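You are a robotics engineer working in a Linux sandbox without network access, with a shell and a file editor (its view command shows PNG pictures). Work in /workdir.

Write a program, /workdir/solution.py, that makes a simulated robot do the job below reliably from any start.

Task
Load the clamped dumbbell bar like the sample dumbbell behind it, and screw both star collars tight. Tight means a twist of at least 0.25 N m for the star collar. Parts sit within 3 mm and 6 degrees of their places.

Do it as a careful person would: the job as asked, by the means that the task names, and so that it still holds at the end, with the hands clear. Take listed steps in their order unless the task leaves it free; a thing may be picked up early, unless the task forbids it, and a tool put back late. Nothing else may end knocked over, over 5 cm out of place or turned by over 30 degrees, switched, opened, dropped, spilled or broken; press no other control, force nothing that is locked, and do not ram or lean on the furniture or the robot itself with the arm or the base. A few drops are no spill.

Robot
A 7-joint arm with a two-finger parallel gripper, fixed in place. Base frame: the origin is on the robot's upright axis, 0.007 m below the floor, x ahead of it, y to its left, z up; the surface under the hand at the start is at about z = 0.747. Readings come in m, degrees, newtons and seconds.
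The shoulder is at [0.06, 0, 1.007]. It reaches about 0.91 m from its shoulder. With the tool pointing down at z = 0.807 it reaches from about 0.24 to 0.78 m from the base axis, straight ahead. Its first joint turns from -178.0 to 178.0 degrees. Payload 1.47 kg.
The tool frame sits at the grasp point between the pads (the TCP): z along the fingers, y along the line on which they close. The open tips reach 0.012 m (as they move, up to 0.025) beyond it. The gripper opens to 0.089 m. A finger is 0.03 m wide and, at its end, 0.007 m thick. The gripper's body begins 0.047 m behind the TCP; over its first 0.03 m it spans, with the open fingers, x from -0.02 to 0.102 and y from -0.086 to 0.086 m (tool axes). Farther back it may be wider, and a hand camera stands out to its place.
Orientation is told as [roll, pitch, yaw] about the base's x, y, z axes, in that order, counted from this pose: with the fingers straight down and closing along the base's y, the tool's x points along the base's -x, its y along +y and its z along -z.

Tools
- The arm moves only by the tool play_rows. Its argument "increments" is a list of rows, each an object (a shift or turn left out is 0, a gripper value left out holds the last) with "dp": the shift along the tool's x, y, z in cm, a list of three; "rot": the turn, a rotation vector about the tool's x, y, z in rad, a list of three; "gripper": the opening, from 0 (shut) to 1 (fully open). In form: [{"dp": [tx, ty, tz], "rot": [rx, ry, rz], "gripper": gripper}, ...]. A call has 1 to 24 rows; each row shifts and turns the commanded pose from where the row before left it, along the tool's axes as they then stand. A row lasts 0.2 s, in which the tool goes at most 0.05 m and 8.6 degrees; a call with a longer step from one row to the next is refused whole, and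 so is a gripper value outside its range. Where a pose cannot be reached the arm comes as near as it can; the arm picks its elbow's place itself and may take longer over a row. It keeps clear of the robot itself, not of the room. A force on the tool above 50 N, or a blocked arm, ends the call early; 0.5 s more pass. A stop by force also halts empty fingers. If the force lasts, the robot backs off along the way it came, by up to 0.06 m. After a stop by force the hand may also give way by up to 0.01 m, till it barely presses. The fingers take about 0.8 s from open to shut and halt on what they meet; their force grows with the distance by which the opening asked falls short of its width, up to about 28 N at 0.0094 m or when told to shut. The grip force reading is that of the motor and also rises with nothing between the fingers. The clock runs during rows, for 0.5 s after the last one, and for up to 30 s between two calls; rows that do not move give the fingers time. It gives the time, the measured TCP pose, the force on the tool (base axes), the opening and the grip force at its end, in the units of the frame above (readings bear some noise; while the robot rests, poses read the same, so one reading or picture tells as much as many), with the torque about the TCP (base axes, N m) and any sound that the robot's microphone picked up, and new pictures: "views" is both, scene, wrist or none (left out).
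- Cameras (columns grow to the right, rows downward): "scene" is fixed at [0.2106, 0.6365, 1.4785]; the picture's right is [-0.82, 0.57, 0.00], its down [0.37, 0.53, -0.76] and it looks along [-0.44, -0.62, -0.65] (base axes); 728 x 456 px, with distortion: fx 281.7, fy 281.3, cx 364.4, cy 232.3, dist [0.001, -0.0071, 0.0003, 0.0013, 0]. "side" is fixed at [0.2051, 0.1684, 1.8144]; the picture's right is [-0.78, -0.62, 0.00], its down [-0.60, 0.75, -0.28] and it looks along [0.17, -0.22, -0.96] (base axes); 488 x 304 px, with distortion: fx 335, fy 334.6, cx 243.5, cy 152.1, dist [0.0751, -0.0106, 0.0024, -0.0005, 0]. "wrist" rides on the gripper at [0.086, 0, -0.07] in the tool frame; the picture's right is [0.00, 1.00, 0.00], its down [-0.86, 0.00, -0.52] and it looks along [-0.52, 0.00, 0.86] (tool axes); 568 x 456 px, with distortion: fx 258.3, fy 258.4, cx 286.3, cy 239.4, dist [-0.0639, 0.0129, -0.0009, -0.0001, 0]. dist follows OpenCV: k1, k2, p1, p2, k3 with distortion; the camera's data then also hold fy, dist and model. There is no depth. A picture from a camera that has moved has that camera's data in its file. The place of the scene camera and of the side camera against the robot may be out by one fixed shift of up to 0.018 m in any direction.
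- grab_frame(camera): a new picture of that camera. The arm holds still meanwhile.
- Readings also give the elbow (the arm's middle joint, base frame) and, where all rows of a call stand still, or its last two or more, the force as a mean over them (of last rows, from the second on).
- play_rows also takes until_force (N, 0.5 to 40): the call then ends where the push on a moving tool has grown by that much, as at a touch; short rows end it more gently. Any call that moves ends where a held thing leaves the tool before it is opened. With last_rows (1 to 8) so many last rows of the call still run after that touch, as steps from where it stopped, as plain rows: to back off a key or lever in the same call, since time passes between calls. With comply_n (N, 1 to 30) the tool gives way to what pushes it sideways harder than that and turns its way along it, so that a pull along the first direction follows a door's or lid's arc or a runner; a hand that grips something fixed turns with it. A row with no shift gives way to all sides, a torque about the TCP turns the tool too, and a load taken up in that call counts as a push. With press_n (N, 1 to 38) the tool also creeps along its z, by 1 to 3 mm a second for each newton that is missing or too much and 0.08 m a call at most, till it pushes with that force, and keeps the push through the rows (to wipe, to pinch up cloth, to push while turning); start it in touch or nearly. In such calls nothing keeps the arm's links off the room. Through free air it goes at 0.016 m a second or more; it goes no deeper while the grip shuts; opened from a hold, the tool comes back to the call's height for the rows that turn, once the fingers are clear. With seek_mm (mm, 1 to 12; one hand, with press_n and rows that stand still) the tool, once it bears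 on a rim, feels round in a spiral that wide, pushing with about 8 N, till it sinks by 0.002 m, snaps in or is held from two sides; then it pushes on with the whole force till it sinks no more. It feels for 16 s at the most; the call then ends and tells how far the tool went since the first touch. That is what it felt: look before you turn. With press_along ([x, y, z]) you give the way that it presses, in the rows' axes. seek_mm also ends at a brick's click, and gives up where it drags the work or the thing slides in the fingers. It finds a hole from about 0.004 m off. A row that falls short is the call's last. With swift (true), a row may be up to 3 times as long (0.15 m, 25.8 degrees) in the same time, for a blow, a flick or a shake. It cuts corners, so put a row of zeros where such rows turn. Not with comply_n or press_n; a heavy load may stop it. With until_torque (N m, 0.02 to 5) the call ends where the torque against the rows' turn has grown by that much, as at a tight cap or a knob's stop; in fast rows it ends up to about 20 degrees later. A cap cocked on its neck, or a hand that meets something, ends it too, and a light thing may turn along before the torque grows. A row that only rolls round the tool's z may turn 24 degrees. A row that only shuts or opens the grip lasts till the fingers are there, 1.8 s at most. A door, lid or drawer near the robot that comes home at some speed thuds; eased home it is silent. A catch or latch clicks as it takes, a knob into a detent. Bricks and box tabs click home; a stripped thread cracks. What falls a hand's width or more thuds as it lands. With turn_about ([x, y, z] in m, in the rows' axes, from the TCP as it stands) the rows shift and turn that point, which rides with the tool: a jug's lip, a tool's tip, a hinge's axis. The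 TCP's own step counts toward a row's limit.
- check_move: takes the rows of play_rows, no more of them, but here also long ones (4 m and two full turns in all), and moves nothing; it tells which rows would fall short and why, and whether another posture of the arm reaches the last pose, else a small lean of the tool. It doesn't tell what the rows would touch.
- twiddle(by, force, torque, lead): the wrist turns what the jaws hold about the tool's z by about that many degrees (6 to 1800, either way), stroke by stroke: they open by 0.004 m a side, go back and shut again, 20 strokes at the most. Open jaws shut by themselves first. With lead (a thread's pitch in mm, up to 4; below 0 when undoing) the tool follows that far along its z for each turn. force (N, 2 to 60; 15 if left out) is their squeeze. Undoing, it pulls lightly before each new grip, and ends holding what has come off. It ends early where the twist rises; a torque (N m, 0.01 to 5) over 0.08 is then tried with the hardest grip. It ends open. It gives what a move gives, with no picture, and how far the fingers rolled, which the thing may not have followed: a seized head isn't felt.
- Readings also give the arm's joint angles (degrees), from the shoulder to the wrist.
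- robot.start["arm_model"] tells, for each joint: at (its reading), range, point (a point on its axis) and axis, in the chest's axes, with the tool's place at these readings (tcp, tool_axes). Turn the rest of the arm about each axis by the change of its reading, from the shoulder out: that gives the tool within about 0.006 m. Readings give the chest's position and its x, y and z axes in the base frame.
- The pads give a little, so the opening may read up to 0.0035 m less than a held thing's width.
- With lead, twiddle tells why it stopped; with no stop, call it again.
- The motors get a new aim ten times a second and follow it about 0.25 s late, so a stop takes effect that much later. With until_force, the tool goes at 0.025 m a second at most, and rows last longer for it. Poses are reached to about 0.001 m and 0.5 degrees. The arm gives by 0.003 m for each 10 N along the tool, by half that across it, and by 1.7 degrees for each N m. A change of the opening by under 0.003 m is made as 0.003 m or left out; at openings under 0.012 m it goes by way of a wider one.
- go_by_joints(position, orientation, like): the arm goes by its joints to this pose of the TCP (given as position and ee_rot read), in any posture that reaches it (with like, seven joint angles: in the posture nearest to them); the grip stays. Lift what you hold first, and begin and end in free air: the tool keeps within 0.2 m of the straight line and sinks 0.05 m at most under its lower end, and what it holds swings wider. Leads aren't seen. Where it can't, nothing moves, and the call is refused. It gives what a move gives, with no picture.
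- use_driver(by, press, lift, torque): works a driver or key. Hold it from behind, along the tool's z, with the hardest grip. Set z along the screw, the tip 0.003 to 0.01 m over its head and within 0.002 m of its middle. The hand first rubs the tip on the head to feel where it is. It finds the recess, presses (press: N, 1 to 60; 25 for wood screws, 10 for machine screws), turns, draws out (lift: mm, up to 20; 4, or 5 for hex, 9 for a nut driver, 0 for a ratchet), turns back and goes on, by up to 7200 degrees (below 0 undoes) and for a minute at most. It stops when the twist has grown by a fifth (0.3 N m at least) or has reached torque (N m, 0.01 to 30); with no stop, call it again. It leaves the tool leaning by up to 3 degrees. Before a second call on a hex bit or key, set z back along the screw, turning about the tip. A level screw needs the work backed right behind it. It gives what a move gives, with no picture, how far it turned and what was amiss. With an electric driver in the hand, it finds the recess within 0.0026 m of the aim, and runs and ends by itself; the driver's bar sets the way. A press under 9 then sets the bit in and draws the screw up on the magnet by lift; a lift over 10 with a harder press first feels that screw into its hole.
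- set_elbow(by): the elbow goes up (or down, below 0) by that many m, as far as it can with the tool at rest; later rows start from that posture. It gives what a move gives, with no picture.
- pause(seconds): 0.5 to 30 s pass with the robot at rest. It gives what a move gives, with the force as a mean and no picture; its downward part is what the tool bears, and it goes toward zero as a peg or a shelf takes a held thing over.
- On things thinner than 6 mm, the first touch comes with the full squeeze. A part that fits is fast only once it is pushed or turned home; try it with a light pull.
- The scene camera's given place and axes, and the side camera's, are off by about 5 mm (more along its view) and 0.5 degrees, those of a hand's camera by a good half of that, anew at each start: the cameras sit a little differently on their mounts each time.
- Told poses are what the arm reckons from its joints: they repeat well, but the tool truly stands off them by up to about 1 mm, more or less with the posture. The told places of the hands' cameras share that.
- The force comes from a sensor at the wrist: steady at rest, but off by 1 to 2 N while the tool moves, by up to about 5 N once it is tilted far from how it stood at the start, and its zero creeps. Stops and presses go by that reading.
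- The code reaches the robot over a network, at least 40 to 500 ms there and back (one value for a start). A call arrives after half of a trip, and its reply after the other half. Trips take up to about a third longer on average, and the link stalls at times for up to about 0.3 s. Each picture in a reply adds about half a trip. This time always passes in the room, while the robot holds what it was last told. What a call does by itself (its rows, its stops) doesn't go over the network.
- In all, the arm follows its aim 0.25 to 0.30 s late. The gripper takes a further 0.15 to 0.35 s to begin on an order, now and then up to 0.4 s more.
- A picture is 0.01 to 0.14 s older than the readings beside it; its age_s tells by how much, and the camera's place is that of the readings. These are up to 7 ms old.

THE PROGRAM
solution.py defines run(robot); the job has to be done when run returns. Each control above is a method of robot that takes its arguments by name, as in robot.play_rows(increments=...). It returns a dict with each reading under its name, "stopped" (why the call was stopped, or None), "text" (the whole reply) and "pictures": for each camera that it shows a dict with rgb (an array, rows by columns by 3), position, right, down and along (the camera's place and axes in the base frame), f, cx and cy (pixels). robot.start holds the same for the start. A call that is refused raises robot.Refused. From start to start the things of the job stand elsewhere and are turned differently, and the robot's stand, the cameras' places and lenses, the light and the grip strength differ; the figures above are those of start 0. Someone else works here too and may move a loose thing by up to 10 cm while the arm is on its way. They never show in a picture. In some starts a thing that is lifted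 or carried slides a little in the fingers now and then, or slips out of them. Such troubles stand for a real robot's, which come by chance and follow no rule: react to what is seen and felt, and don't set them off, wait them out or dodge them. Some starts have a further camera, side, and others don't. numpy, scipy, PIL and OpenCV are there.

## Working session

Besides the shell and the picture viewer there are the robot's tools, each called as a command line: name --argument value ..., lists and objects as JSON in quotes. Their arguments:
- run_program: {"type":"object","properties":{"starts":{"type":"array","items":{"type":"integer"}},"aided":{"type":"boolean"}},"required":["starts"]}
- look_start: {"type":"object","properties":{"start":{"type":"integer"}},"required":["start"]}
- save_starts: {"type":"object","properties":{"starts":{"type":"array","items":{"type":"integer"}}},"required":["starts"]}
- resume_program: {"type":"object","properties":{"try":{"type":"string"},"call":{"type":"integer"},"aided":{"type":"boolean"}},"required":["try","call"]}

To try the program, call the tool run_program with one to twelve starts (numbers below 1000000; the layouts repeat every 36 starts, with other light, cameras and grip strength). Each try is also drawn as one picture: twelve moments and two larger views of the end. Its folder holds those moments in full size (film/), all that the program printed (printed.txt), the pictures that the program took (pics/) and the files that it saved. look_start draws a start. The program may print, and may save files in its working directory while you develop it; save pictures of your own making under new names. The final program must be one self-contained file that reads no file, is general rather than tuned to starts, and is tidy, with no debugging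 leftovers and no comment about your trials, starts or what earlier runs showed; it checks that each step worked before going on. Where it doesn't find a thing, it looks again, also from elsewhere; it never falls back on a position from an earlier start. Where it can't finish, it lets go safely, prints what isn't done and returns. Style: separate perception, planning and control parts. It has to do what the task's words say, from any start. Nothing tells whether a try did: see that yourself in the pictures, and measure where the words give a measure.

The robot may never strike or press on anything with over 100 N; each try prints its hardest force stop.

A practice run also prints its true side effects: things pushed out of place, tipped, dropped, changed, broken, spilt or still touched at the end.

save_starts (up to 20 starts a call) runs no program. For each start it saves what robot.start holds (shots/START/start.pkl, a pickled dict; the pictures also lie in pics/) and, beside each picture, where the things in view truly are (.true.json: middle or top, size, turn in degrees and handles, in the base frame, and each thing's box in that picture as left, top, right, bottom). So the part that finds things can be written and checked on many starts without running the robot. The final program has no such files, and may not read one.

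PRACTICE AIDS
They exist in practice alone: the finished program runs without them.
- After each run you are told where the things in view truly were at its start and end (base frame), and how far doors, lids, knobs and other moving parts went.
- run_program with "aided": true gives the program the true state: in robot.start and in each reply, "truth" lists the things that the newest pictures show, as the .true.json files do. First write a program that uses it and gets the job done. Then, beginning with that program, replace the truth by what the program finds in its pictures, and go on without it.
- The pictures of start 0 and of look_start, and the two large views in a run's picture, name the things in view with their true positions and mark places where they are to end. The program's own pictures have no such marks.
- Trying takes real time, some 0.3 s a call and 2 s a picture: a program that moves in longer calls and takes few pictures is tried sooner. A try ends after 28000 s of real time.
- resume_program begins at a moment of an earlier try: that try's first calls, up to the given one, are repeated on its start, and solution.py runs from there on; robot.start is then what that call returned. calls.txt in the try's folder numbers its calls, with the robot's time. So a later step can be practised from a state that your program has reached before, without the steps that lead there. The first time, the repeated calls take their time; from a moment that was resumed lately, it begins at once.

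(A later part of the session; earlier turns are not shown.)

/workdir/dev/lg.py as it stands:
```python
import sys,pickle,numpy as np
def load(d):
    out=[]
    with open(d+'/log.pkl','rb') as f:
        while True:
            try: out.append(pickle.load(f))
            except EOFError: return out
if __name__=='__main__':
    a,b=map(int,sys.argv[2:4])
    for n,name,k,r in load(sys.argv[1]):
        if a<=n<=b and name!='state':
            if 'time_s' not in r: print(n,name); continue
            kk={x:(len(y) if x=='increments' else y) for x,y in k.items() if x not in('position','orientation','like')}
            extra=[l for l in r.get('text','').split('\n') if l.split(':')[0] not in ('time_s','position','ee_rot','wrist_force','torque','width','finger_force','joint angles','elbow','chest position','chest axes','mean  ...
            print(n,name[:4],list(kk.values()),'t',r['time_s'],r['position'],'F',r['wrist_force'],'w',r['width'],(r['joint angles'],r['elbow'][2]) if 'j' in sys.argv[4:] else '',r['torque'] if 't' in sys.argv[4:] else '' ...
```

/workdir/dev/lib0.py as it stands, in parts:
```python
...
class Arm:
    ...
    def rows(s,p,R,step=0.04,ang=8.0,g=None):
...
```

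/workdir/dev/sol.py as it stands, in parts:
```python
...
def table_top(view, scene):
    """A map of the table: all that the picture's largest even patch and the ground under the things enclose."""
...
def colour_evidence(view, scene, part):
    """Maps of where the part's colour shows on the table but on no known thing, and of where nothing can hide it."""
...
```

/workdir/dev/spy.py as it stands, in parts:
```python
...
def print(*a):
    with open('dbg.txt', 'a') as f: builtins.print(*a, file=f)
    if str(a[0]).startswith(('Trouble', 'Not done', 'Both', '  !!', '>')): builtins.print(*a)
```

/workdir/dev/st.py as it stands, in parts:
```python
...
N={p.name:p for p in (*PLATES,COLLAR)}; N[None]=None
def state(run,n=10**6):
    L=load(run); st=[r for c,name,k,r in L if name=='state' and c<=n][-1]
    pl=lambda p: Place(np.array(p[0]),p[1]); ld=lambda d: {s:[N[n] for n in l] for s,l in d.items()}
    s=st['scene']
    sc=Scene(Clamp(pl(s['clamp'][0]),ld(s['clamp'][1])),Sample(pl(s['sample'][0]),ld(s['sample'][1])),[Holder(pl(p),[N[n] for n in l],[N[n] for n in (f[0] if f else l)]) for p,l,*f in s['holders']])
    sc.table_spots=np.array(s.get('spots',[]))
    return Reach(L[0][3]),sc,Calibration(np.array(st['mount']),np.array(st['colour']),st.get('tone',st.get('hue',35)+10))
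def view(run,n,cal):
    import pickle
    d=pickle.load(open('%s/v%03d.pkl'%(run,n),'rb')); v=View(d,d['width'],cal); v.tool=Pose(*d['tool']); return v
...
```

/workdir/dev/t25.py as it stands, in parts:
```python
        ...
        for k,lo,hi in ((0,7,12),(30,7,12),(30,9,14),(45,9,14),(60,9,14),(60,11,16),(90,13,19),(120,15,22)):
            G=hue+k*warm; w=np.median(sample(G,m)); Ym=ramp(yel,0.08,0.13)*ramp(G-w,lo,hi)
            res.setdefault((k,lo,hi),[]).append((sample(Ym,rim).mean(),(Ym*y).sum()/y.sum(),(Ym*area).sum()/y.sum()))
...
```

run_program --starts '[162,163,164,165,166,167,168,169]' --aided true

```text
start 162: the program ran to its end; ended at 1571 s after 606 calls; force stops 0; side effects: none; picture: runs/034_start162/film.png
truly, at the start (base frame, m): red weight plate middle [0.2, 0.457, 0.796], turned 24.0 degrees; red weight plate middle [0.147, 0.578, 0.796], turned 24.0 degrees; blue weight plate middle [0.235, 0.376, 0.785], turned 24.0 degrees; blue weight plate middle [0.165, 0.538, 0.785], turned 24.0 degrees; yellow weight plate middle [0.218, 0.417, 0.778], turned 24.0 degrees; red weight plate middle [0.394, 0.263, 0.796], turned 56.0 degrees; red weight plate middle [0.504, 0.19, 0.796], turned 56.0 degrees; blue weight plate middle [0.358, 0.287, 0.785], turned 56.0 degrees; blue weight plate middle [0.468, 0.214, 0.785], turned 56.0 degrees; yellow weight plate middle [0.541, 0.166, 0.778], turned 56.0 degrees; star collar middle [0.183, 0.497, 0.777], turned -66.0 degrees; star collar middle [0.431, 0.239, 0.777], turned -32.0 degrees; slotted plate holder middle [0.191, 0.477, 0.753], turned -66.0 degrees
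truly, at the end (base frame, m): 
  !! call 41 t 83.6 None {'heard': 'thud'}
> dropped at [185.  -1. 252.] call 42
  !! call 109 t 267.5 stopped in row 6: the held thing left the tool; the commanded pose is now the measured one {}
Trouble in putting on a red part: the part has slipped out of the fingers.
  !! call 145 t 358.6 stopped in row 14: the held thing left the tool; the commanded pose is now the measured one {'heard': 'thud'}
Trouble in putting on a red part: the part has slipped out of the fingers.
> done red
> dropped at [167.  -1. 136.] call 249
> done blue
  !! call 381 t 986.2 None {'heard': 'thud'}
> dropped at [178.  67. 230.] call 381
Trouble in putting on a yellow part: there is no room to take up the fallen yellow part.
Trouble in putting on a yellow part: there is no room to take up the fallen yellow part.
Trouble in putting on a yellow part: there is no room to take up the fallen yellow part.
> FAILED yellow
  !! call 479 t 1222.1 None {'heard': 'thud'}
> dropped at [197.   0. 147.] call 479
> done collar

start 163: the program ran to its end; ended at 1182 s after 513 calls; force stops 0; side effects: db right on the floor; picture: runs/034_start163/film.png
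truly, at the start (base frame, m): red weight plate middle [0.238, 0.507, 0.796], turned 13.0 degrees; red weight plate middle [0.207, 0.636, 0.796], turned 13.0 degrees; blue weight plate middle [0.258, 0.422, 0.785], turned 13.0 degrees; blue weight plate middle [0.217, 0.593, 0.785], turned 13.0 degrees; yellow weight plate middle [0.248, 0.465, 0.777], turned 13.0 degrees; red weight plate middle [0.324, 0.294, 0.796], turned 17.0 degrees; red weight plate middle [0.363, 0.167, 0.796], turned 17.0 degrees; blue weight plate middle [0.311, 0.336, 0.785], turned 17.0 degrees; blue weight plate middle [0.35, 0.209, 0.785], turned 17.0 degrees; yellow weight plate middle [0.376, 0.125, 0.777], turned 17.0 degrees; star collar middle [0.228, 0.55, 0.776], turned -76.0 degrees; star collar middle [0.337, 0.251, 0.776], turned -71.0 degrees; slotted plate holder middle [0.233, 0.529, 0.753], turned -77.0 degrees
truly, at the end (base frame, m): red weight plate middle [0.238, 0.507, 0.796], turned 13.0 degrees; red weight plate middle [0.207, 0.636, 0.796], turned 13.0 degrees; blue weight plate middle [0.258, 0.422, 0.785], turned 13.0 degrees; blue weight plate middle [0.217, 0.593, 0.785], turned 13.0 degrees; yellow weight plate middle [0.248, 0.465, 0.777], turned 13.0 degrees; red weight plate middle [0.463, 0.347, 0.834], turned -146.0 degrees; red weight plate middle [0.364, 0.165, 0.796], turned 17.0 degrees; blue weight plate middle [0.468, 0.338, 0.834], turned 34.0 degrees; blue weight plate middle [0.352, 0.203, 0.785], turned 63.0 degrees; yellow weight plate middle [3.365, 1.048, 0.004], turned 87.0 degrees; star collar middle [0.228, 0.55, 0.776], turned -76.0 degrees; star collar middle [0.343, 0.239, 0.769], turned -101.0 degrees; slotted plate holder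 middle [0.345, 0.228, 0.753], turned -73.0 degrees; slotted plate holder middle [0.233, 0.529, 0.753], turned -77.0 degrees; sample dumbbell middle [0.546, 0.528, 0.787], turned -78.0 degrees
> dropped at [-152.    1.  141.] call 44
> done red
> dropped at [-184.    0.  155.] call 132
> done blue
  !! call 225 t 527.0 None {'heard': 'thud, thud, thud'}
> dropped at [-201.  234.  228.] call 225
Trouble in putting on a yellow part: the fingers closed to 0 mm.
Trouble in putting on a yellow part: the fingers closed to 0 mm.
Trouble in putting on a yellow part: the fingers closed to 0 mm.
> FAILED yellow
  !! call 408 t 914.9 None {'heard': 'thud'}
> dropped at [-94. 161. 195.] call 408
  !! call 441 t 1000.4 stopped in row 11: the held thing left the tool; the commanded pose is now the measured one {}
Trouble in putting on a collar part: the part has slipped out of the fingers.
  !! call 476 t 1087.2 stopped in row 6: the held thing left the tool; the commanded pose is now the measured one {}
Trouble in putting on a collar part: the part has slipped out of the fingers.
  !! call 510 t 1176.6 stopped in row 7: the held thing left the tool; the commanded pose is now the measured one {}
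Trouble in putting on a collar part: the part has slipped out of the fingers.
> FAILED collar

start 164: the program ran to its end; ended at 1821 s after 726 calls; force stops 0; side effects: none; picture: runs/034_start164/film.png
truly, at the start (base frame, m): red weight plate middle [0.242, 0.479, 0.798], turned 48.0 degrees; red weight plate middle [0.144, 0.567, 0.798], turned 48.0 degrees; blue weight plate middle [0.308, 0.42, 0.787], turned 48.0 degrees; blue weight plate middle [0.177, 0.538, 0.787], turned 48.0 degrees; yellow weight plate middle [0.275, 0.449, 0.779], turned 48.0 degrees; red weight plate middle [0.413, 0.214, 0.798], turned 58.0 degrees; red weight plate middle [0.526, 0.145, 0.798], turned 58.0 degrees; blue weight plate middle [0.376, 0.237, 0.787], turned 58.0 degrees; blue weight plate middle [0.488, 0.168, 0.787], turned 58.0 degrees; yellow weight plate middle [0.563, 0.122, 0.779], turned 58.0 degrees; star collar middle [0.21, 0.508, 0.779], turned -41.0 degrees; star collar middle [0.451, 0.191, 0.779], turned -30.0 degrees; slotted plate holder middle [0.47, 0.18, 0.755], turned -32.0 degrees
truly, at the end (base frame, m): red weight plate middle [0.242, 0.479, 0.798], turned 48.0 degrees; red weight plate middle [0.144, 0.567, 0.798], turned 48.0 degrees; blue weight plate middle [0.461, 0.318, 0.837], turned -138.0 degrees; blue weight plate middle [0.177, 0.538, 0.787], turned 48.0 degrees; yellow weight plate middle [0.467, 0.311, 0.837], turned -138.0 degrees; red weight plate middle [0.455, 0.325, 0.837], turned -138.0 degrees; red weight plate middle [0.526, 0.145, 0.799], turned 58.0 degrees; blue weight plate middle [0.376, 0.237, 0.788], turned 58.0 degrees; blue weight plate middle [0.492, 0.167, 0.788], turned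 104.0 degrees; yellow weight plate middle [0.563, 0.122, 0.78], turned 58.0 degrees; star collar middle [0.21, 0.508, 0.779], turned -42.0 degrees; star collar middle [0.501, 0.274, 0.838], turned 42.0 degrees; slotted plate holder middle [0.47, 0.18, 0.755], turned -32.0 degrees; sample dumbbell middle [0.583, 0.381, 0.79], turned -43.0 degrees; sample sign middle [0.576, 0.645, 0.824], turned -48.0 degrees; slotted plate holder middle [0.226, 0.493, 0.755], turned -42.0 degrees
  !! call 39 t 70.5 stopped in row 9: the held thing left the tool; the commanded pose is now the measured one {}
Trouble in putting on a red part: the part has slipped out of the fingers.
> dropped at [-186.   -1.  154.] call 74
> done red
> dropped at [-184.   -1.  167.] call 132
  !! call 255 t 608.8 stopped in row 16: the held thing left the tool; the commanded pose is now the measured one {}
Trouble in putting on a blue part: the part has slipped out of the fingers.
> done blue
> dropped at [-176.   -0.  137.] call 355
  !! call 478 t 1195.1 stopped in row 6: the held thing left the tool; the commanded pose is now the measured one {}
Trouble in putting on a yellow part: the part has slipped out of the fingers.
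> done yellow
  !! call 537 t 1326.6 None {'heard': 'thud'}
> dropped at [-186.   60.  195.] call 537
  !! call 566 t 1400.8 stopped in row 8: the held thing left the tool; the commanded pose is now the measured one {}
Trouble in putting on a collar part: the part has slipped out of the fingers.
  !! call 597 t 1477.5 stopped in row 9: the held thing left the tool; the commanded pose is now the measured one {}
Trouble in putting on a collar part: the part has slipped out of the fingers.
> done collar

start 165: the program ran to its end; ended at 924 s after 385 calls; force stops 0; side effects: none; picture: runs/034_start165/film.png
truly, at the start (base frame, m): red weight plate middle [0.214, 0.441, 0.797], turned 51.0 degrees; red weight plate middle [0.111, 0.524, 0.797], turned 51.0 degrees; blue weight plate middle [0.282, 0.385, 0.786], turned 51.0 degrees; blue weight plate middle [0.146, 0.496, 0.786], turned 51.0 degrees; yellow weight plate middle [0.248, 0.413, 0.778], turned 51.0 degrees; red weight plate middle [0.435, 0.3, 0.797], turned 72.0 degrees; red weight plate middle [0.56, 0.26, 0.797], turned 72.0 degrees; blue weight plate middle [0.393, 0.314, 0.786], turned 72.0 degrees; blue weight plate middle [0.518, 0.273, 0.786], turned 72.0 degrees; yellow weight plate middle [0.602, 0.246, 0.778], turned 72.0 degrees; star collar middle [0.18, 0.468, 0.777], turned -38.0 degrees; star collar middle [0.477, 0.287, 0.777], turned -16.0 degrees; slotted plate holder middle [0.197, 0.455, 0.754], turned -39.0 degrees; sample dumbbell middle [0.528, 0.6, 0.788], turned -58.0 degrees; slotted plate holder middle [0.498, 0.28, 0.754], turned -18.0 degrees
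truly, at the end (base frame, m): red weight plate middle [0.344, 0.583, 0.835], turned 55.0 degrees; red weight plate middle [0.111, 0.524, 0.797], turned 51.0 degrees; blue weight plate middle [0.282, 0.385, 0.786], turned 51.0 degrees; blue weight plate middle [0.336, 0.588, 0.835], turned 55.0 degrees; yellow weight plate middle [0.329, 0.593, 0.835], turned -125.0 degrees; red weight plate middle [0.435, 0.3, 0.797], turned 72.0 degrees; red weight plate middle [0.56, 0.26, 0.797], turned 72.0 degrees; blue weight plate middle [0.518, 0.273, 0.786], turned 72.0 degrees; yellow weight plate middle [0.602, 0.246, 0.778], turned 72.0 degrees; star collar middle [0.287, 0.622, 0.836], turned 55.0 degrees; star collar middle [0.477, 0.287, 0.777], turned -16.0 degrees; slotted plate holder middle [0.197, 0.455, 0.754], turned -39.0 degrees; sample dumbbell middle [0.528, 0.6, 0.788], turned -58.0 degrees; sample sign middle [0.56, 0.84, 0.822], turned -25.0 degrees
> dropped at [102. 191. 228.] call 38
> done red
> dropped at [154.  -0. 137.] call 103
> done blue
  !! call 189 t 432.8 None {'heard': 'thud'}
> dropped at [183.  -0. 171.] call 189
> done yellow
> dropped at [171.  -1. 102.] call 291
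> done collar

start 166: the program ran to its end; ended at 976 s after 402 calls; force stops 0; side effects: none; picture: runs/034_start166/film.png
truly, at the start (base frame, m): red weight plate middle [0.086, 0.6, 0.787], turned 40.0 degrees; red weight plate middle [0.001, 0.701, 0.787], turned 40.0 degrees; blue weight plate middle [0.142, 0.533, 0.776], turned 40.0 degrees; blue weight plate middle [0.029, 0.667, 0.776], turned 40.0 degrees; yellow weight plate middle [0.114, 0.567, 0.768], turned 40.0 degrees; red weight plate middle [0.318, 0.369, 0.787], turned 54.0 degrees; red weight plate middle [0.426, 0.292, 0.787], turned 54.0 degrees; blue weight plate middle [0.283, 0.395, 0.776], turned 54.0 degrees; blue weight plate middle [0.39, 0.317, 0.776], turned 54.0 degrees; yellow weight plate middle [0.461, 0.266, 0.768], turned 54.0 degrees; star collar middle [0.057, 0.634, 0.767], turned -49.0 degrees; star collar middle [0.354, 0.343, 0.767], turned -34.0 degrees; slotted plate holder middle [0.071, 0.617, 0.744], turned -50.0 degrees; slotted plate holder middle [0.372, 0.33, 0.744], turned -36.0 degrees
truly, at the end (base frame, m): red weight plate middle [0.086, 0.6, 0.787], turned 40.0 degrees; red weight plate middle [0.001, 0.701, 0.787], turned 40.0 degrees; blue weight plate middle [0.142, 0.533, 0.776], turned 40.0 degrees; blue weight plate middle [0.029, 0.667, 0.776], turned 40.0 degrees; yellow weight plate middle [0.114, 0.567, 0.768], turned 40.0 degrees; red weight plate middle [0.386, 0.524, 0.825], turned 54.0 degrees; red weight plate middle [0.426, 0.292, 0.787], turned 54.0 degrees; blue weight plate middle [0.394, 0.518, 0.825], turned 54.0 degrees; blue weight plate middle [0.39, 0.317, 0.776], turned 54.0 degrees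; yellow weight plate middle [0.6, 0.371, 0.76], turned 172.0 degrees; star collar middle [0.057, 0.634, 0.767], turned -49.0 degrees; star collar middle [0.376, 0.49, 0.74], turned -30.0 degrees; sample dumbbell middle [0.523, 0.616, 0.778], turned -54.0 degrees; slotted plate holder middle [0.372, 0.33, 0.744], turned -36.0 degrees; sample sign middle [0.61, 0.79, 0.812], turned -41.0 degrees
  !! call 38 t 70.3 None {'heard': 'thud'}
> dropped at [-123.  131.  252.] call 38
> done red
> dropped at [-68. 166. 165.] call 92
> done blue
  !! call 155 t 354.5 stopped in row 24: the held thing left the tool; the commanded pose is now the measured one {'heard': 'thud'}
Trouble in putting on a yellow part: the part has slipped out of the fingers.
Trouble in putting on a yellow part: the fingers closed to 0 mm.
Trouble in putting on a yellow part: the fingers closed to 0 mm.
Trouble in putting on a yellow part: the fingers closed to 0 mm.
> FAILED yellow
> dropped at [-167.   -2.  103.] call 300
Trouble in putting on a collar part: the fingers closed to 58 mm.
Trouble in putting on a collar part: the fingers closed to 58 mm.
Trouble in putting on a collar part: the fingers closed to 8 mm.
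> FAILED collar

start 167: the program ran to its end; ended at 958 s after 387 calls; force stops 0; side effects: none; picture: runs/034_start167/film.png
truly, at the start (base frame, m): red weight plate middle [0.225, 0.42, 0.795], turned 43.0 degrees; red weight plate middle [0.135, 0.516, 0.795], turned 43.0 degrees; blue weight plate middle [0.285, 0.356, 0.785], turned 43.0 degrees; blue weight plate middle [0.165, 0.484, 0.785], turned 43.0 degrees; yellow weight plate middle [0.255, 0.388, 0.777], turned 43.0 degrees; red weight plate middle [0.398, 0.189, 0.795], turned 53.0 degrees; red weight plate middle [0.504, 0.11, 0.795], turned 53.0 degrees; blue weight plate middle [0.363, 0.215, 0.785], turned 53.0 degrees; blue weight plate middle [0.469, 0.136, 0.785], turned 53.0 degrees; yellow weight plate middle [0.54, 0.084, 0.777], turned 53.0 degrees; star collar middle [0.195, 0.452, 0.776], turned -46.0 degrees; star collar middle [0.434, 0.163, 0.776], turned -35.0 degrees; slotted plate holder middle [0.451, 0.149, 0.753], turned -37.0 degrees; sample dumbbell middle [0.599, 0.35, 0.787], turned -54.0 degrees
truly, at the end (base frame, m): red weight plate middle [0.225, 0.42, 0.795], turned 43.0 degrees; red weight plate middle [0.135, 0.516, 0.795], turned 43.0 degrees; blue weight plate middle [0.285, 0.356, 0.785], turned 43.0 degrees; blue weight plate middle [0.165, 0.484, 0.785], turned 43.0 degrees; yellow weight plate middle [0.255, 0.388, 0.777], turned 43.0 degrees; red weight plate middle [0.486, 0.286, 0.834], turned -142.0 degrees; red weight plate middle [0.504, 0.109, 0.796], turned 53.0 degrees; blue weight plate middle [0.363, 0.215, 0.785], turned 53.0 degrees; blue weight plate middle [0.492, 0.278, 0.834], turned -143.0 degrees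; yellow weight plate middle [0.497, 0.271, 0.834], turned -141.0 degrees; star collar middle [0.195, 0.452, 0.776], turned -46.0 degrees; star collar middle [0.568, 0.15, 0.749], turned 93.0 degrees; slotted plate holder middle [0.45, 0.148, 0.753], turned -37.0 degrees; sample dumbbell middle [0.599, 0.35, 0.787], turned -54.0 degrees
  !! call 46 t 90.2 None {'heard': 'thud'}
> dropped at [-185.    0.  163.] call 46
> done red
> dropped at [-154.    0.  137.] call 111
> done blue
> dropped at [-151.    0.  138.] call 200
> done yellow
  !! call 293 t 705.5 None {'heard': 'thud'}
> dropped at [-197.   -0.  195.] call 293
  !! call 324 t 788.5 stopped in row 8: the held thing left the tool; the commanded pose is now the measured one {}
Trouble in putting on a collar part: the part has slipped out of the fingers.
  !! call 353 t 870.9 stopped in row 8: the held thing left the tool; the commanded pose is now the measured one {}
Trouble in putting on a collar part: the part has slipped out of the fingers.
  !! call 384 t 953.3 stopped in row 5: the held thing left the tool; the commanded pose is now the measured one {}
Trouble in putting on a collar part: the part has slipped out of the fingers.
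> FAILED collar

start 168: the program ran to its end; ended at 2693 s after 982 calls; force stops 0; side effects: none; picture: runs/034_start168/film.png
truly, at the start (base frame, m): red weight plate middle [0.206, 0.511, 0.793], turned 34.0 degrees; red weight plate middle [0.132, 0.62, 0.793], turned 34.0 degrees; blue weight plate middle [0.256, 0.438, 0.783], turned 34.0 degrees; blue weight plate middle [0.156, 0.584, 0.783], turned 34.0 degrees; yellow weight plate middle [0.231, 0.475, 0.775], turned 34.0 degrees; red weight plate middle [0.415, 0.325, 0.793], turned 46.0 degrees; red weight plate middle [0.509, 0.233, 0.793], turned 46.0 degrees; blue weight plate middle [0.383, 0.356, 0.783], turned 46.0 degrees; blue weight plate middle [0.478, 0.264, 0.783], turned 46.0 degrees; yellow weight plate middle [0.541, 0.202, 0.775], turned 46.0 degrees; star collar middle [0.181, 0.547, 0.774], turned -55.0 degrees; star collar middle [0.446, 0.294, 0.774], turned -43.0 degrees; slotted plate holder middle [0.462, 0.279, 0.751], turned -44.0 degrees; sample dumbbell middle [0.58, 0.533, 0.785], turned -44.0 degrees
truly, at the end (base frame, m): red weight plate middle [0.595, 0.268, 0.743], turned -18.0 degrees; red weight plate middle [0.132, 0.62, 0.794], turned 34.0 degrees; blue weight plate middle [0.605, 0.368, 0.742], turned -157.0 degrees; blue weight plate middle [0.156, 0.584, 0.783], turned 34.0 degrees; yellow weight plate middle [0.64, 0.301, 0.75], turned -180.0 degrees; red weight plate middle [0.413, 0.325, 0.794], turned 44.0 degrees; red weight plate middle [0.507, 0.231, 0.794], turned 44.0 degrees; blue weight plate middle [0.382, 0.356, 0.783], turned 44.0 degrees; blue weight plate middle [0.475, 0.262, 0.783], turned 44.0 degrees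; yellow weight plate middle [0.532, 0.194, 0.775], turned 44.0 degrees; star collar middle [0.333, 0.55, 0.752], turned 124.0 degrees; star collar middle [0.443, 0.292, 0.774], turned -110.0 degrees; slotted plate holder middle [0.193, 0.529, 0.751], turned -56.0 degrees; sample dumbbell middle [0.58, 0.533, 0.785], turned -44.0 degrees; sample sign middle [0.626, 0.714, 0.819], turned -41.0 degrees; slotted plate holder middle [0.458, 0.276, 0.751], turned -46.0 degrees
  !! call 44 t 90.9 None {'heard': 'thud'}
> dropped at [147.  86. 253.] call 44
  !! call 81 t 180.8 stopped in row 8: the held thing left the tool; the commanded pose is now the measured one {}
Trouble in putting on a red part: the part has slipped out of the fingers.
  !! call 147 t 366.9 stopped in row 6: the held thing left the tool; the commanded pose is now the measured one {}
Trouble in putting on a red part: the part has slipped out of the fingers.
  !! call 178 t 446.6 stopped in row 7: the held thing left the tool; the commanded pose is now the measured one {}
Trouble in putting on a red part: the part has slipped out of the fingers.
> FAILED red
Trouble in putting on a blue part: the hand met something on its way down.
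> dropped at [151.  -0. 139.] call 228
Trouble in putting on a blue part: the part does not stay upright.
Trouble in putting on a blue part: the part does not stay upright.
> FAILED blue
Trouble in putting on a yellow part: the fingers closed to 0 mm.
> dropped at [-319.  -39.   34.] call 588
Trouble in putting on a yellow part: the part does not stay upright.
Trouble in putting on a yellow part: the part does not stay upright.
> FAILED yellow
> dropped at [167.   0. 102.] call 900
Trouble in putting on a collar part: there is no room to take up the fallen collar part.
Trouble in putting on a collar part: there is no room to take up the fallen collar part.
Trouble in putting on a collar part: there is no room to take up the fallen collar part.
> FAILED collar

start 169: the program ran to its end; ended at 1339 s after 558 calls; force stops 0; side effects: db left was dropped, not set down; db right was dropped, not set down; db left was dropped, not set down; picture: runs/034_start169/film.png
truly, at the start (base frame, m): red weight plate middle [0.084, 0.489, 0.802], turned 49.0 degrees; red weight plate middle [-0.016, 0.575, 0.802], turned 49.0 degrees; blue weight plate middle [0.151, 0.432, 0.791], turned 49.0 degrees; blue weight plate middle [0.017, 0.547, 0.791], turned 49.0 degrees; yellow weight plate middle [0.117, 0.461, 0.784], turned 49.0 degrees; red weight plate middle [0.308, 0.383, 0.802], turned 59.0 degrees; red weight plate middle [0.421, 0.315, 0.802], turned 59.0 degrees; blue weight plate middle [0.27, 0.406, 0.791], turned 59.0 degrees; blue weight plate middle [0.383, 0.338, 0.791], turned 59.0 degrees; yellow weight plate middle [0.459, 0.292, 0.784], turned 59.0 degrees; star collar middle [0.051, 0.518, 0.783], turned -40.0 degrees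; star collar middle [0.346, 0.36, 0.783], turned -30.0 degrees; slotted plate holder middle [0.364, 0.349, 0.759], turned -31.0 degrees
truly, at the end (base frame, m): red weight plate middle [0.276, 0.576, 0.841], turned -134.0 degrees; red weight plate middle [-0.016, 0.575, 0.802], turned 49.0 degrees; blue weight plate middle [0.151, 0.432, 0.791], turned 49.0 degrees; blue weight plate middle [0.017, 0.547, 0.791], turned 49.0 degrees; yellow weight plate middle [0.263, 0.589, 0.841], turned 46.0 degrees; red weight plate middle [0.308, 0.383, 0.802], turned 59.0 degrees; red weight plate middle [0.421, 0.315, 0.802], turned 59.0 degrees; blue weight plate middle [0.269, 0.583, 0.841], turned -134.0 degrees; blue weight plate middle [0.383, 0.338, 0.791], turned 59.0 degrees; yellow weight plate middle [0.459, 0.292, 0.784], turned 59.0 degrees; star collar middle [0.227, 0.624, 0.842], turned 46.0 degrees; star collar middle [0.346, 0.36, 0.783], turned 148.0 degrees; slotted plate holder middle [0.067, 0.504, 0.759], turned -41.0 degrees; sample dumbbell middle [0.468, 0.629, 0.794], turned -50.0 degrees; slotted plate holder middle [0.364, 0.349, 0.759], turned -31.0 degrees; sample sign middle [0.589, 0.723, 0.828], turned -44.0 degrees
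> dropped at [152.   1. 138.] call 52
> done red
  !! call 145 t 311.9 None {'heard': 'thud'}
> dropped at [ 78.  43. 238.] call 145
> done blue
  !! call 252 t 566.9 None {'heard': 'thud'}
> dropped at [167.  52. 229.] call 252
  !! call 292 t 651.1 stopped in row 4: the held thing left the tool; the commanded pose is now the measured one {}
Trouble in putting on a yellow part: the part has slipped out of the fingers.
> done yellow
  !! call 424 t 990.2 None {'heard': 'thud'}
> dropped at [197.   0. 186.] call 424
> done collar
```

```bash
cd /workdir; cat dev/rs.py; dev/py dev/rs.py runs/034*
```

```text
"""rs.py RUN : list the rescues: stray, truth, plan, outcome"""
from st import *
import re,sol
def cases(R):
    D=open(R+'/dbg.txt').read(); L=load(R)
    heads=list(re.finditer(r'== t=\d+ call (\d+) (.*?) \((-?1)?,?\)',D))
    for h,nx in zip(heads,heads[1:]+[None]):
        body=D[h.end():nx.start() if nx else None]; a=int(h[1]); b=int(nx[1]) if nx else 10**6
        m=[x for x in re.finditer(r'stray (\w+) ([-\d.]+) ([-\d.]+) \[(.*?)\] \[(.*?)\]',body) if float(x[2])>=.18 and float(x[3])>=.05]
        if not m: continue
        m=m[-1]; st=Stray(N[m[1]],np.array(m[4].split(),float)/1000,unit(np.array(m[5].split(),float)))
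        reach,sc,cal=state(R,b if nx else a); reach,sc0,cal=state(R,a)
        for t0,t in zip(sc0.loose,sc.loose): t0.place=t.place
        tz=sc0.clamp.place.origin[2]
        if abs(st.axis[2])>0.98 and st.middle[2]<tz+st.part.thickness/2+0.003: st=Stray(st.part,np.r_[st.middle[:2],tz+st.part.thickness/2],UP)
        fr=[n for n,name,k,r in L if name=='grab_frame' and a<n<=b]
        T=[t for n,name,k,r in L if a<n<=b and name=='grab_frame' for t in r.get('truth',[]) if st.part.name in t['name']]
        tr=min(T,key=lambda t:np.linalg.norm(t['centre']-st.middle),default=None)
        out=re.search(r'Trouble in [^:]*: (.*)',body)
        yield dict(R=R,a=a,b=b,side=int(h[3]),stray=st,scene=sc0,reach=reach,cal=cal,frames=fr,truth=tr,out=out[1] if out else 'OK',sc=(m[2],m[3]))
if __name__=='__main__':
  for R in sys.argv[1:]:
    for c in cases(R):
        st,tr,sc=c['stray'],c['truth'],c['scene']
        try: g,p=Planner(c['reach'],sc).rescue(st,square_grips(st.part)[0],[]); plan='axis%s w%.0f down%.0f'%(g.axis.round(1),1000*g.width,np.degrees(np.arccos(-p.axes[2,2])))
        except Trouble: plan='none'
        print(R[-3:],c['a'],st.part.name,*c['sc'],(1000*sc.clamp.place.local(st.middle)).round(),'el%.0f'%np.degrees(np.arcsin(abs(st.axis[2]))),'err',tr and (1000*(st.middle-tr['centre'])).round(),tr and tr.get('tilt'),plan,c['frames'][-3:],c['out'][:32])
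162 45 red 0.74 0.94 [-327.  -50.    5.] el90 err [-0.  0.  0.] 180 axis[-0.8 -0.   0.6] w35 down52 [95, 97, 101] the part has slipped out of the 
162 112 red 0.75 0.92 [-315.  -41.    5.] el90 err None None axis[-0.8 -0.   0.6] w35 down52 [130, 132, 136] the part has slipped out of the 
162 148 red 0.36 0.31 [-325.  -51.   48.] el0 err [-1.  0. -0.] 90 axis[0. 1. 0.] w11 down0 [205, 209, 221] OK
162 252 blue 0.35 0.33 [-331.  -50.   37.] el1 err [-0. -0. -0.] 90 axis[0. 1. 0.] w9 down1 [338, 342, 356] OKTraceback (most recent call last):
  File "/workdir/dev/rs.py", line 25, in <module>
    try: g,p=Planner(c['reach'],sc).rescue(st,square_grips(st.part)[0],[]); plan='axis%s w%.0f down%.0f'%(g.axis.round(1),1000*g.width,np.degrees(np.arccos(-p.axes[2,2])))
         ^^^
TypeError: cannot unpack non-iterable NoneType object
```

```bash
cd /workdir && sed -i "s/except Trouble: plan='none'/except TypeError: plan='none'/" dev/rs.py; dev/py dev/rs.py runs/034* | grep -v "OK$"; echo; for s in 162 163 164 165 166 167 168 169; do echo "# $s"; grep -h "rescue\|set down\|dragged\|^Trouble\|^> [dF]" runs/034_start$s/dbg.txt | grep -v "test drop" | sed 's/Trouble in putting on a//; s/  */ /g; s/ rescue \[ 0. 0. 4..\] \[0. 1. 0.\].*/ SQ/; s/ rescue \[-*8. 0. 8.\].*/ SQ/; s/ set down.*/ set/; s/ dragged.*/ DRAG/; s/ rescue//; s/> dropped.*//; s/ part: the part has slipped out of the fingers./ SLIP/; s/\] \[[^]]*\] w/] w/' | tr '\n' ' ' | sed 's/> \(done\|FAILED\) [a-z]*/&\n/g'; done
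```

```text
162 45 red 0.74 0.94 [-327.  -50.    5.] el90 err [-0.  0.  0.] 180 axis[-0.8 -0.   0.6] w35 down52 [95, 97, 101] the part has slipped out of the 
162 112 red 0.75 0.92 [-315.  -41.    5.] el90 err None None axis[-0.8 -0.   0.6] w35 down52 [130, 132, 136] the part has slipped out of the 
162 384 yellow 0.81 0.05 [ 130. -104.    4.] el90 err None None none [400, 402, 406] there is no room to take up the 
162 409 yellow 0.72 0.60 [ 130. -103.    4.] el90 err None None none [427, 429, 433] there is no room to take up the 
162 436 yellow 0.73 0.57 [ 130. -103.    4.] el90 err None None none [454, 456, 460] there is no room to take up the 
163 411 collar 0.57 0.20 [-100.  155.   29.] el65 err [ 0.  1. -1.] 155 axis[-0.7 -0.   0.7] w14 down20 [429, 431, 433] the part has slipped out of the 
163 444 collar 0.62 0.24 [-102.  163.   29.] el64 err [-1. -1. -2.] 153 axis[-0.7 -0.   0.7] w14 down19 [464, 466, 468] the part has slipped out of the 
163 479 collar 0.61 0.22 [-104.  163.   30.] el68 err [ 0.  0. -1.] 155 axis[-0.6 -0.   0.8] w14 down57 [499, 501, 503] the part has slipped out of the 
164 42 red 0.41 0.31 [-130.  104.   56.] el1 err [ 1. -1.  1.] 90 axis[0. 1. 0.] w11 down1 [61, 63, 65] test drop.
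164 135 blue 0.76 0.94 [ 29. 200.   4.] el90 err [0. 0. 1.] 0 axis[-0.8 -0.   0.6] w72 down52 [242, 244, 246] the part has slipped out of the 
164 358 yellow 0.47 0.42 [ 31. 202.  29.] el1 err [ 0. -0.  0.] 90 axis[0. 1. 0.] w8 down1 [469, 471, 473] the part has slipped out of the 
164 540 collar 0.55 0.18 [-188.   88.   31.] el62 err [ 0. -1.  0.] 153 axis[-0.7 -0.   0.7] w14 down18 [556, 558, 560] the part has slipped out of the 
164 569 collar 0.62 0.21 [-186.   91.   28.] el65 err [-0. -0. -2.] 155 axis[-0.7 -0.   0.7] w14 down21 [587, 589, 591] the part has slipped out of the 
166 158 yellow 0.21 0.86 [-97. 152.  27.] el70 err [ 200. -179.  -10.] 90 axis[-0.8 -0.   0.6] w56 down51 [215, 219, 223] the fingers closed to 0 mm.
166 231 yellow 0.28 0.30 [-103.  159.   40.] el2 err [ 201. -188.    3.] 90 axis[0. 1. 0.] w8 down2 [247, 249, 253] the fingers closed to 0 mm.
166 260 yellow 0.29 0.31 [-102.  158.   48.] el2 err [ 201. -186.   11.] 90 axis[0. 1. 0.] w8 down2 [274, 276, 280] the fingers closed to 0 mm.
166 303 collar 0.27 0.20 [-335.   -3.   32.] el8 err [ 222. -116.   23.] 0 axis[1. 0. 0.] w53 down12 [321, 323, 327] the fingers closed to 58 mm.
166 335 collar 0.23 0.15 [-336.   -4.   34.] el8 err [ 224. -116.   26.] 0 axis[1. 0. 0.] w53 down13 [351, 353, 357] the fingers closed to 58 mm.
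166 368 collar 0.23 0.15 [-336.   -5.   33.] el7 err [ 224. -115.   25.] 0 axis[1. 0. 0.] w53 down12 [386, 388, 392] the fingers closed to 8 mm.
167 296 collar 0.50 0.23 [-205.   22.    9.] el90 err [-0. -0.  0.] 180 axis[-0.8 -0.   0.6] w14 down52 [312, 314, 318] the part has slipped out of the 
167 327 collar 0.49 0.25 [-219.   19.    9.] el90 err [ 0. -1.  0.] 180 axis[-0.8 -0.   0.6] w14 down52 [341, 343, 345] the part has slipped out of the 
167 356 collar 0.48 0.24 [-233.   17.    9.] el90 err [-0. -1.  0.] 180 axis[-0.8 -0.   0.6] w14 down52 [374, 376, 378] the part has slipped out of the 
168 47 red 0.61 0.67 [112.  46.  19.] el72 err [-0. -1. -1.] 161 axis[-0.8 -0.   0.6] w35 down34 [67, 69, 73] the part has slipped out of the 
168 84 red 0.80 0.91 [-315.  -16.    5.] el90 err [-0.  0.  1.] 0 axis[-0.8 -0.   0.6] w35 down52 [135, 137, 141] the part has slipped out of the 
168 150 red 0.80 0.92 [-313.   -4.    5.] el90 err [1. 0. 1.] 0 axis[-0.8 -0.   0.6] w35 down52 [166, 168, 172] the part has slipped out of the 
168 190 blue 0.37 0.28 [ 41. 133.  45.] el7 err [0. 0. 0.] 98 axis[0. 1. 0.] w9 down7 [213, 217, 227] test drop.
168 231 blue 0.75 0.98 [-267.  -87.    4.] el90 err [0. 1. 1.] 180 axis[-0.8 -0.   0.6] w72 down52 [345, 347, 351] the part does not stay upright.
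168 374 blue 0.71 0.97 [-250. -105.    4.] el90 err [9. 1. 1.] 180 axis[-0.8 -0.   0.6] w72 down52 [503, 505, 509] the part does not stay upright.
168 544 yellow 0.91 0.95 [ 66. 134.  23.] el81 err [ 1. -1. -1.] 174 axis[-0.8 -0.   0.6] w56 down46 [565, 569, 573] test drop.
168 591 yellow 0.93 0.97 [-275.  -90.   11.] el88 err [-0.  0. -1.] 0 axis[-0.8 -0.   0.6] w56 down52 [710, 712, 716] the part does not stay upright.
168 739 yellow 0.90 0.96 [-313.  -51.   10.] el79 err [ 0. -0. -1.] 17 axis[-0.8 -0.   0.6] w56 down44 [858, 860, 862] the part does not stay upright.
169 255 yellow 0.95 0.96 [177.  88.   4.] el90 err None None axis[-0.6 -0.   0.8] w16 down35 [277, 281, 285] the part has slipped out of the 

# 162
  [-12. -27. 24.] w=35.3  set  [-15. 27. 22.] w=35.3  red SLIP  [-15. 27. 22.] w=34.7  red SLIP  [-15. 27. 22.] w=34.7  set  SQ > done red
   [-2. 0. 19.] w=73.5  set  [-14. 0. 15.] w=73.5  set  SQ > done blue
   yellow part: there is no room to take up the fallen yellow part.  yellow part: there is no room to take up the fallen yellow part.  yellow part: there is no room to take up the fallen yellow part. > FAILED yellow
   [-1. 0. 20.] w=55.2  set  [-13. 0. 16.] w=55.2  set  SQ > done collar
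 # 163
  [34. 0. 44.] w=10.9  set  SQ > done red
   [-14. 0. 15.] w=73.2  set  SQ > done blue
   yellow part: the fingers closed to 0 mm.  yellow part: the fingers closed to 0 mm.  yellow part: the fingers closed to 0 mm. > FAILED yellow
   [-16. 16. 26.] w=16.7  collar SLIP  [-16. 16. 26.] w=15.5  collar SLIP  [-13. 16. 27.] w=16.1  collar SLIP > FAILED collar
 # 164
 red SLIP  SQ   SQ > done red
   DRAG  DRAG  [-2. 0. 16.] w=73.5  set  [-14. 0. 15.] w=74.1  blue SLIP  [-14. 0. 15.] w=73.5  set  SQ > done blue
   DRAG  [-14. -18. 24.] w=16.1  set  [-14. 0. 19.] w=58.0  set  SQ  yellow SLIP  SQ > done yellow
   [-16. 16. 26.] w=13.6  collar SLIP  [-16. 16. 26.] w=7.7  collar SLIP  [-1. 0. 20.] w=56.4  set  [-13. 0. 16.] w=55.2  set  SQ > done collar
 # 165
  SQ > done red
   [26. 0. 36.] w=8.8  set  SQ > done blue
   [-14. 0. 19.] w=58.0  set  SQ > done yellow
   [-13. 0. 16.] w=56.0  set  SQ > done collar
 # 166
  SQ > done red
   SQ > done blue
  yellow SLIP  [-14. 0. 19.] w=57.6  set  yellow part: the fingers closed to 0 mm.  yellow part: the fingers closed to 0 mm.  yellow part: the fingers closed to 0 mm. > FAILED yellow
   collar part: the fingers closed to 58 mm.  collar part: the fingers closed to 58 mm.  collar part: the fingers closed to 8 mm. > FAILED collar
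 # 167
  SQ > done red
   [26. 0. 36.] w=9.2  set  SQ > done blue
   [-15. -18. 23.] w=15.7  set  SQ > done yellow
   [-17. -16. 24.] w=7.6  collar SLIP  [-17. -16. 24.] w=7.6  collar SLIP  [-17. -16. 24.] w=13.2  collar SLIP > FAILED collar
 # 168
  [-15. 27. 22.] w=35.5  red SLIP  [-15. 27. 22.] w=35.5  set  [-15. -27. 22.] w=34.9  red SLIP  [-15. -27. 22.] w=34.9  red SLIP > FAILED red
  blue part: the hand met something on its way down.  SQ   [-2. 0. 16.] w=73.6  set  [-14. 0. 15.] w=73.6  set  [-14. 0. 15.] w=73.6  set  [-14. 0. 15.] w=73.3  set  blue part: the part does not stay upright.  [-14. 0. 15.] w=73.3  set  [-14. 0. 15.] w=73.6  set  [-14. 0. 15.] w=73.9  set  [-14. 0. 15.] w=73.6  set  blue part: the part does not stay upright. > FAILED blue
  yellow part: the fingers closed to 0 mm.  [-14. 0. 19.] w=58.2   [-14. 0. 19.] w=57.6  set  [-14. 0. 19.] w=57.9  set  [-14. 0. 19.] w=58.2  set  [-14. 0. 19.] w=57.9  set  yellow part: the part does not stay upright.  [-14. 0. 19.] w=58.2  set  [-14. 0. 19.] w=57.6  set  [-14. 0. 19.] w=58.2  set  [-14. 0. 19.] w=57.6  set  yellow part: the part does not stay upright. > FAILED yellow
   collar part: there is no room to take up the fallen collar part.  collar part: there is no room to take up the fallen collar part.  collar part: there is no room to take up the fallen collar part. > FAILED collar
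 # 169
  [ 0. 0. 52.] w=10.8  set  SQ > done red
   [-15. 22. 23.] w=23.6  set  SQ > done blue
   [-13. 18. 25.] w=15.2  yellow SLIP  [-13. 18. 25.] w=15.6  set  [-14. 0. 19.] w=57.6  set  SQ > done yellow
   [-16. 16. 26.] w=7.6  set  [-13. 0. 16.] w=50.0  set  SQ > done collar
 
```

```bash
cd /workdir && sed -n '/call 158/,/call 260/p' runs/034_start166/dbg.txt; ls runs/034_start166/v1[6-9]* runs/034_start166/v2[0-2]* | xargs -n1 basename | tr '\n' ' '; cat > dev/ev.py <<'E'
# ev.py RUN STATECALL part n1 n2 ...
from st import *
R=sys.argv[1]; reach,sc,cal=state(R,int(sys.argv[2])); part=N[sys.argv[3]]; rows=[]
for n in map(int,sys.argv[4:]):
    v=view(R,n,cal); c,b=colour_evidence(v,sc,part)
    rows.append(np.vstack([v.rgb,255*np.dstack([c,v.colour.get(part.name,c)*0.6,0.5*table_top(v,sc)])]))
print(cal)
cv2.imwrite('tmp/a.png',np.hstack(rows)[...,::-1].clip(0,255).astype(np.uint8))
E
```

```text
== t=359 call 158 putting on a yellow part (-1,)
  again Sample 0.97 [0.  0.2 0. ] -0.0
  again Holder 0.94 [-0.2  0.1  0. ] -0.1
  again Holder 0.95 [-0.3 -0.2  0. ] -0.1
  spot 0.71 [442. 500. 742.]
  spot 0.48 [294. 384. 742.]
  spot 0.58 [444. 498. 742.]
  stray yellow 0.66 0.66 [437.9 497.5 734.1] [-0.09 -0.01 -1.  ]
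  rescue [-14.   0.  19.] [-0.79 -0.    0.62] w=57.6
  set down [ 0.  -0.6  0.3] [ 1.3 -1.6  0.3]
  spot 0.53 [372. 390. 792.]
  spot 0.51 [600. 374. 772.]
  spot 0.64 [322. 384. 772.]
  stray yellow 0.21 0.86 [314.2 388.4 758.2] [-0.1  -0.32 -0.94]
Trouble in putting on a yellow part: the fingers closed to 0 mm.
== t=544 call 231 putting on a yellow part (-1,)
  again Sample 0.99 [-0.1 -0.1  0. ] -0.0
  again Holder 0.95 [ 0.  -0.2  0. ] 0.0
  again Holder 0.95 [0.1 0.  0. ] 0.1
  spot 0.59 [318. 388. 792.]
  spot 0.36 [294. 344. 742.]
  spot 0.52 [312. 378. 772.]
  stray yellow 0.28 0.30 [315.1 379.3 771.4] [-0.81  0.58 -0.04]
Trouble in putting on a yellow part: the fingers closed to 0 mm.
== t=611 call 260 putting on a yellow part (-1,)
v162.pkl v164.pkl v168.pkl v170.pkl v174.pkl v176.pkl v180.pkl v184.pkl v209.pkl v213.pkl v215.pkl v219.pkl v223.pkl 
```

```bash
cd /workdir && dev/py dev/ev.py runs/034_start166 231 yellow 209 213 219
```

```text
Calibration(mount=array([ 0.002, -0.002, -0.001,  0.003,  0.003, -0.004]), table_colour=array([1.046, 1.066, 0.887]), wood_tone=43.735694885253906)
```

View /workdir/tmp/a.png

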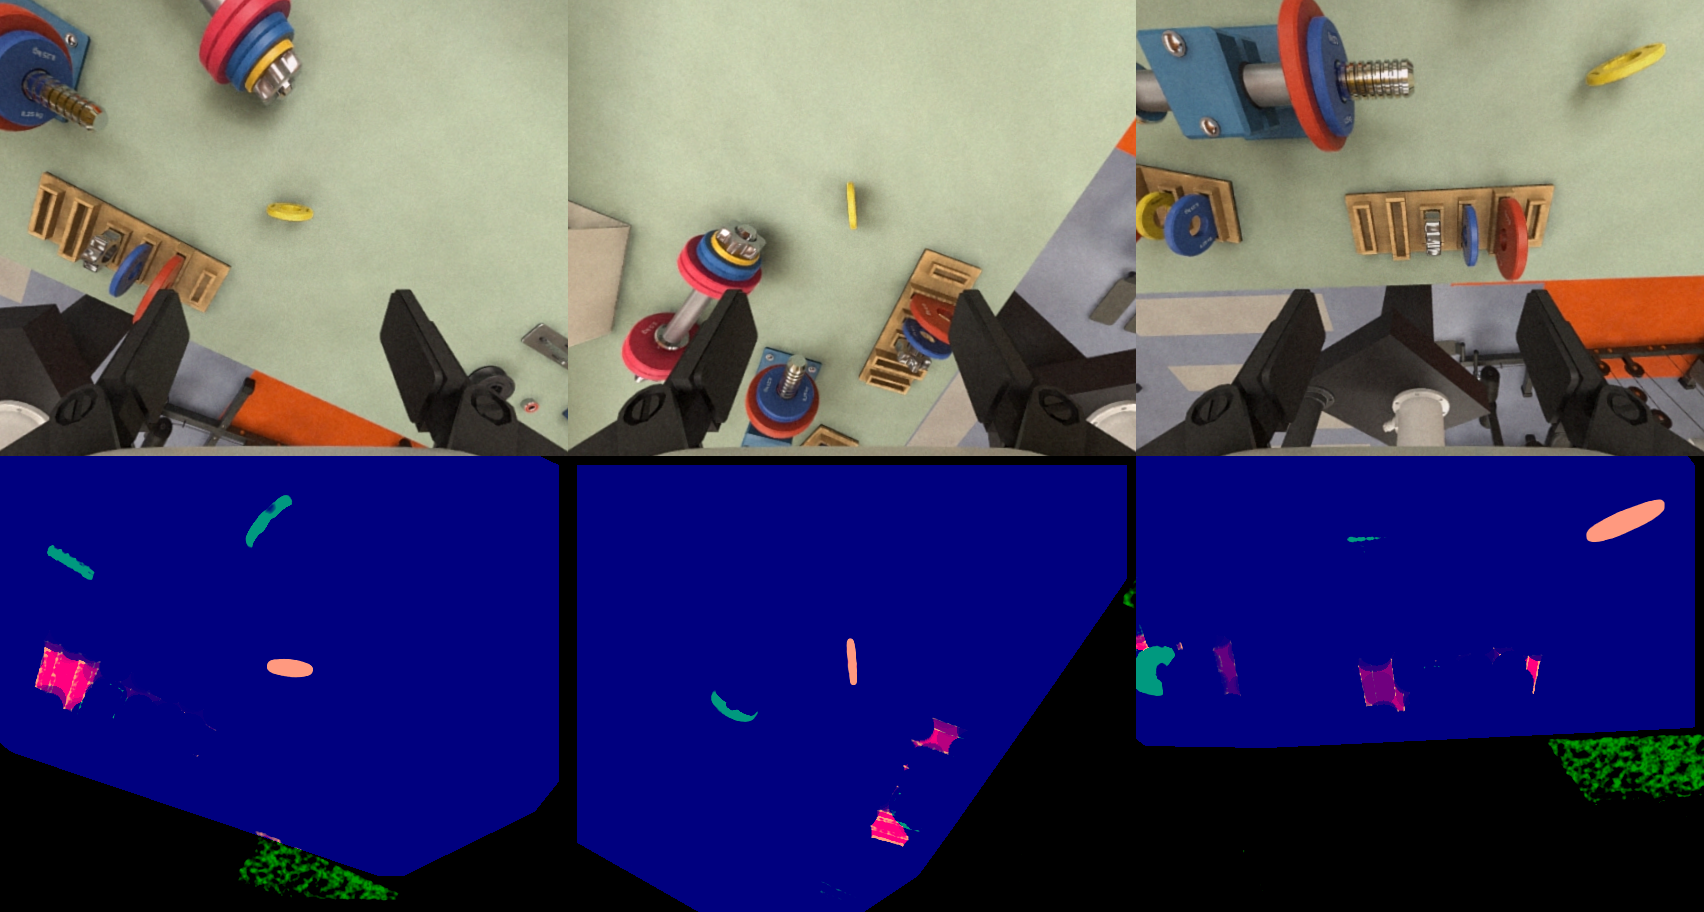

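```bash
cd /workdir && sed -i 's/for k,lo,hi in .*/for k,lo,hi in ((60,9,1),(60,39,0.5),(60,37,0.5),(60,33,0.6),(60,27,0.7)):/; s/ramp(G-w,lo,hi)/ramp(G-hi*w,lo,lo+5)/' dev/t25.py && dev/py dev/t25.py
```

```text
(60, 9, 1) rim [0.77  0.814 0.89  0.909 0.977] body [0.336 0.47  0.488 0.556 0.868 0.956] false [0.095 0.074 0.067 0.021 0.   ]
(60, 39, 0.5) rim [0.673 0.816 0.878 0.902 0.961] body [0.299 0.472 0.48  0.531 0.749 0.917] false [0.013 0.003 0.003 0.    0.   ]
(60, 37, 0.5) rim [0.892 0.902 0.907 0.946 0.977] body [0.405 0.543 0.561 0.589 0.801 0.936] false [0.037 0.028 0.027 0.002 0.   ]
(60, 33, 0.6) rim [0.694 0.815 0.88  0.903 0.977] body [0.307 0.471 0.481 0.536 0.789 0.93 ] false [0.023 0.005 0.005 0.    0.   ]
(60, 27, 0.7) rim [0.714 0.815 0.883 0.905 0.977] body [0.314 0.471 0.483 0.541 0.822 0.938] false [0.037 0.013 0.006 0.001 0.   ]
```

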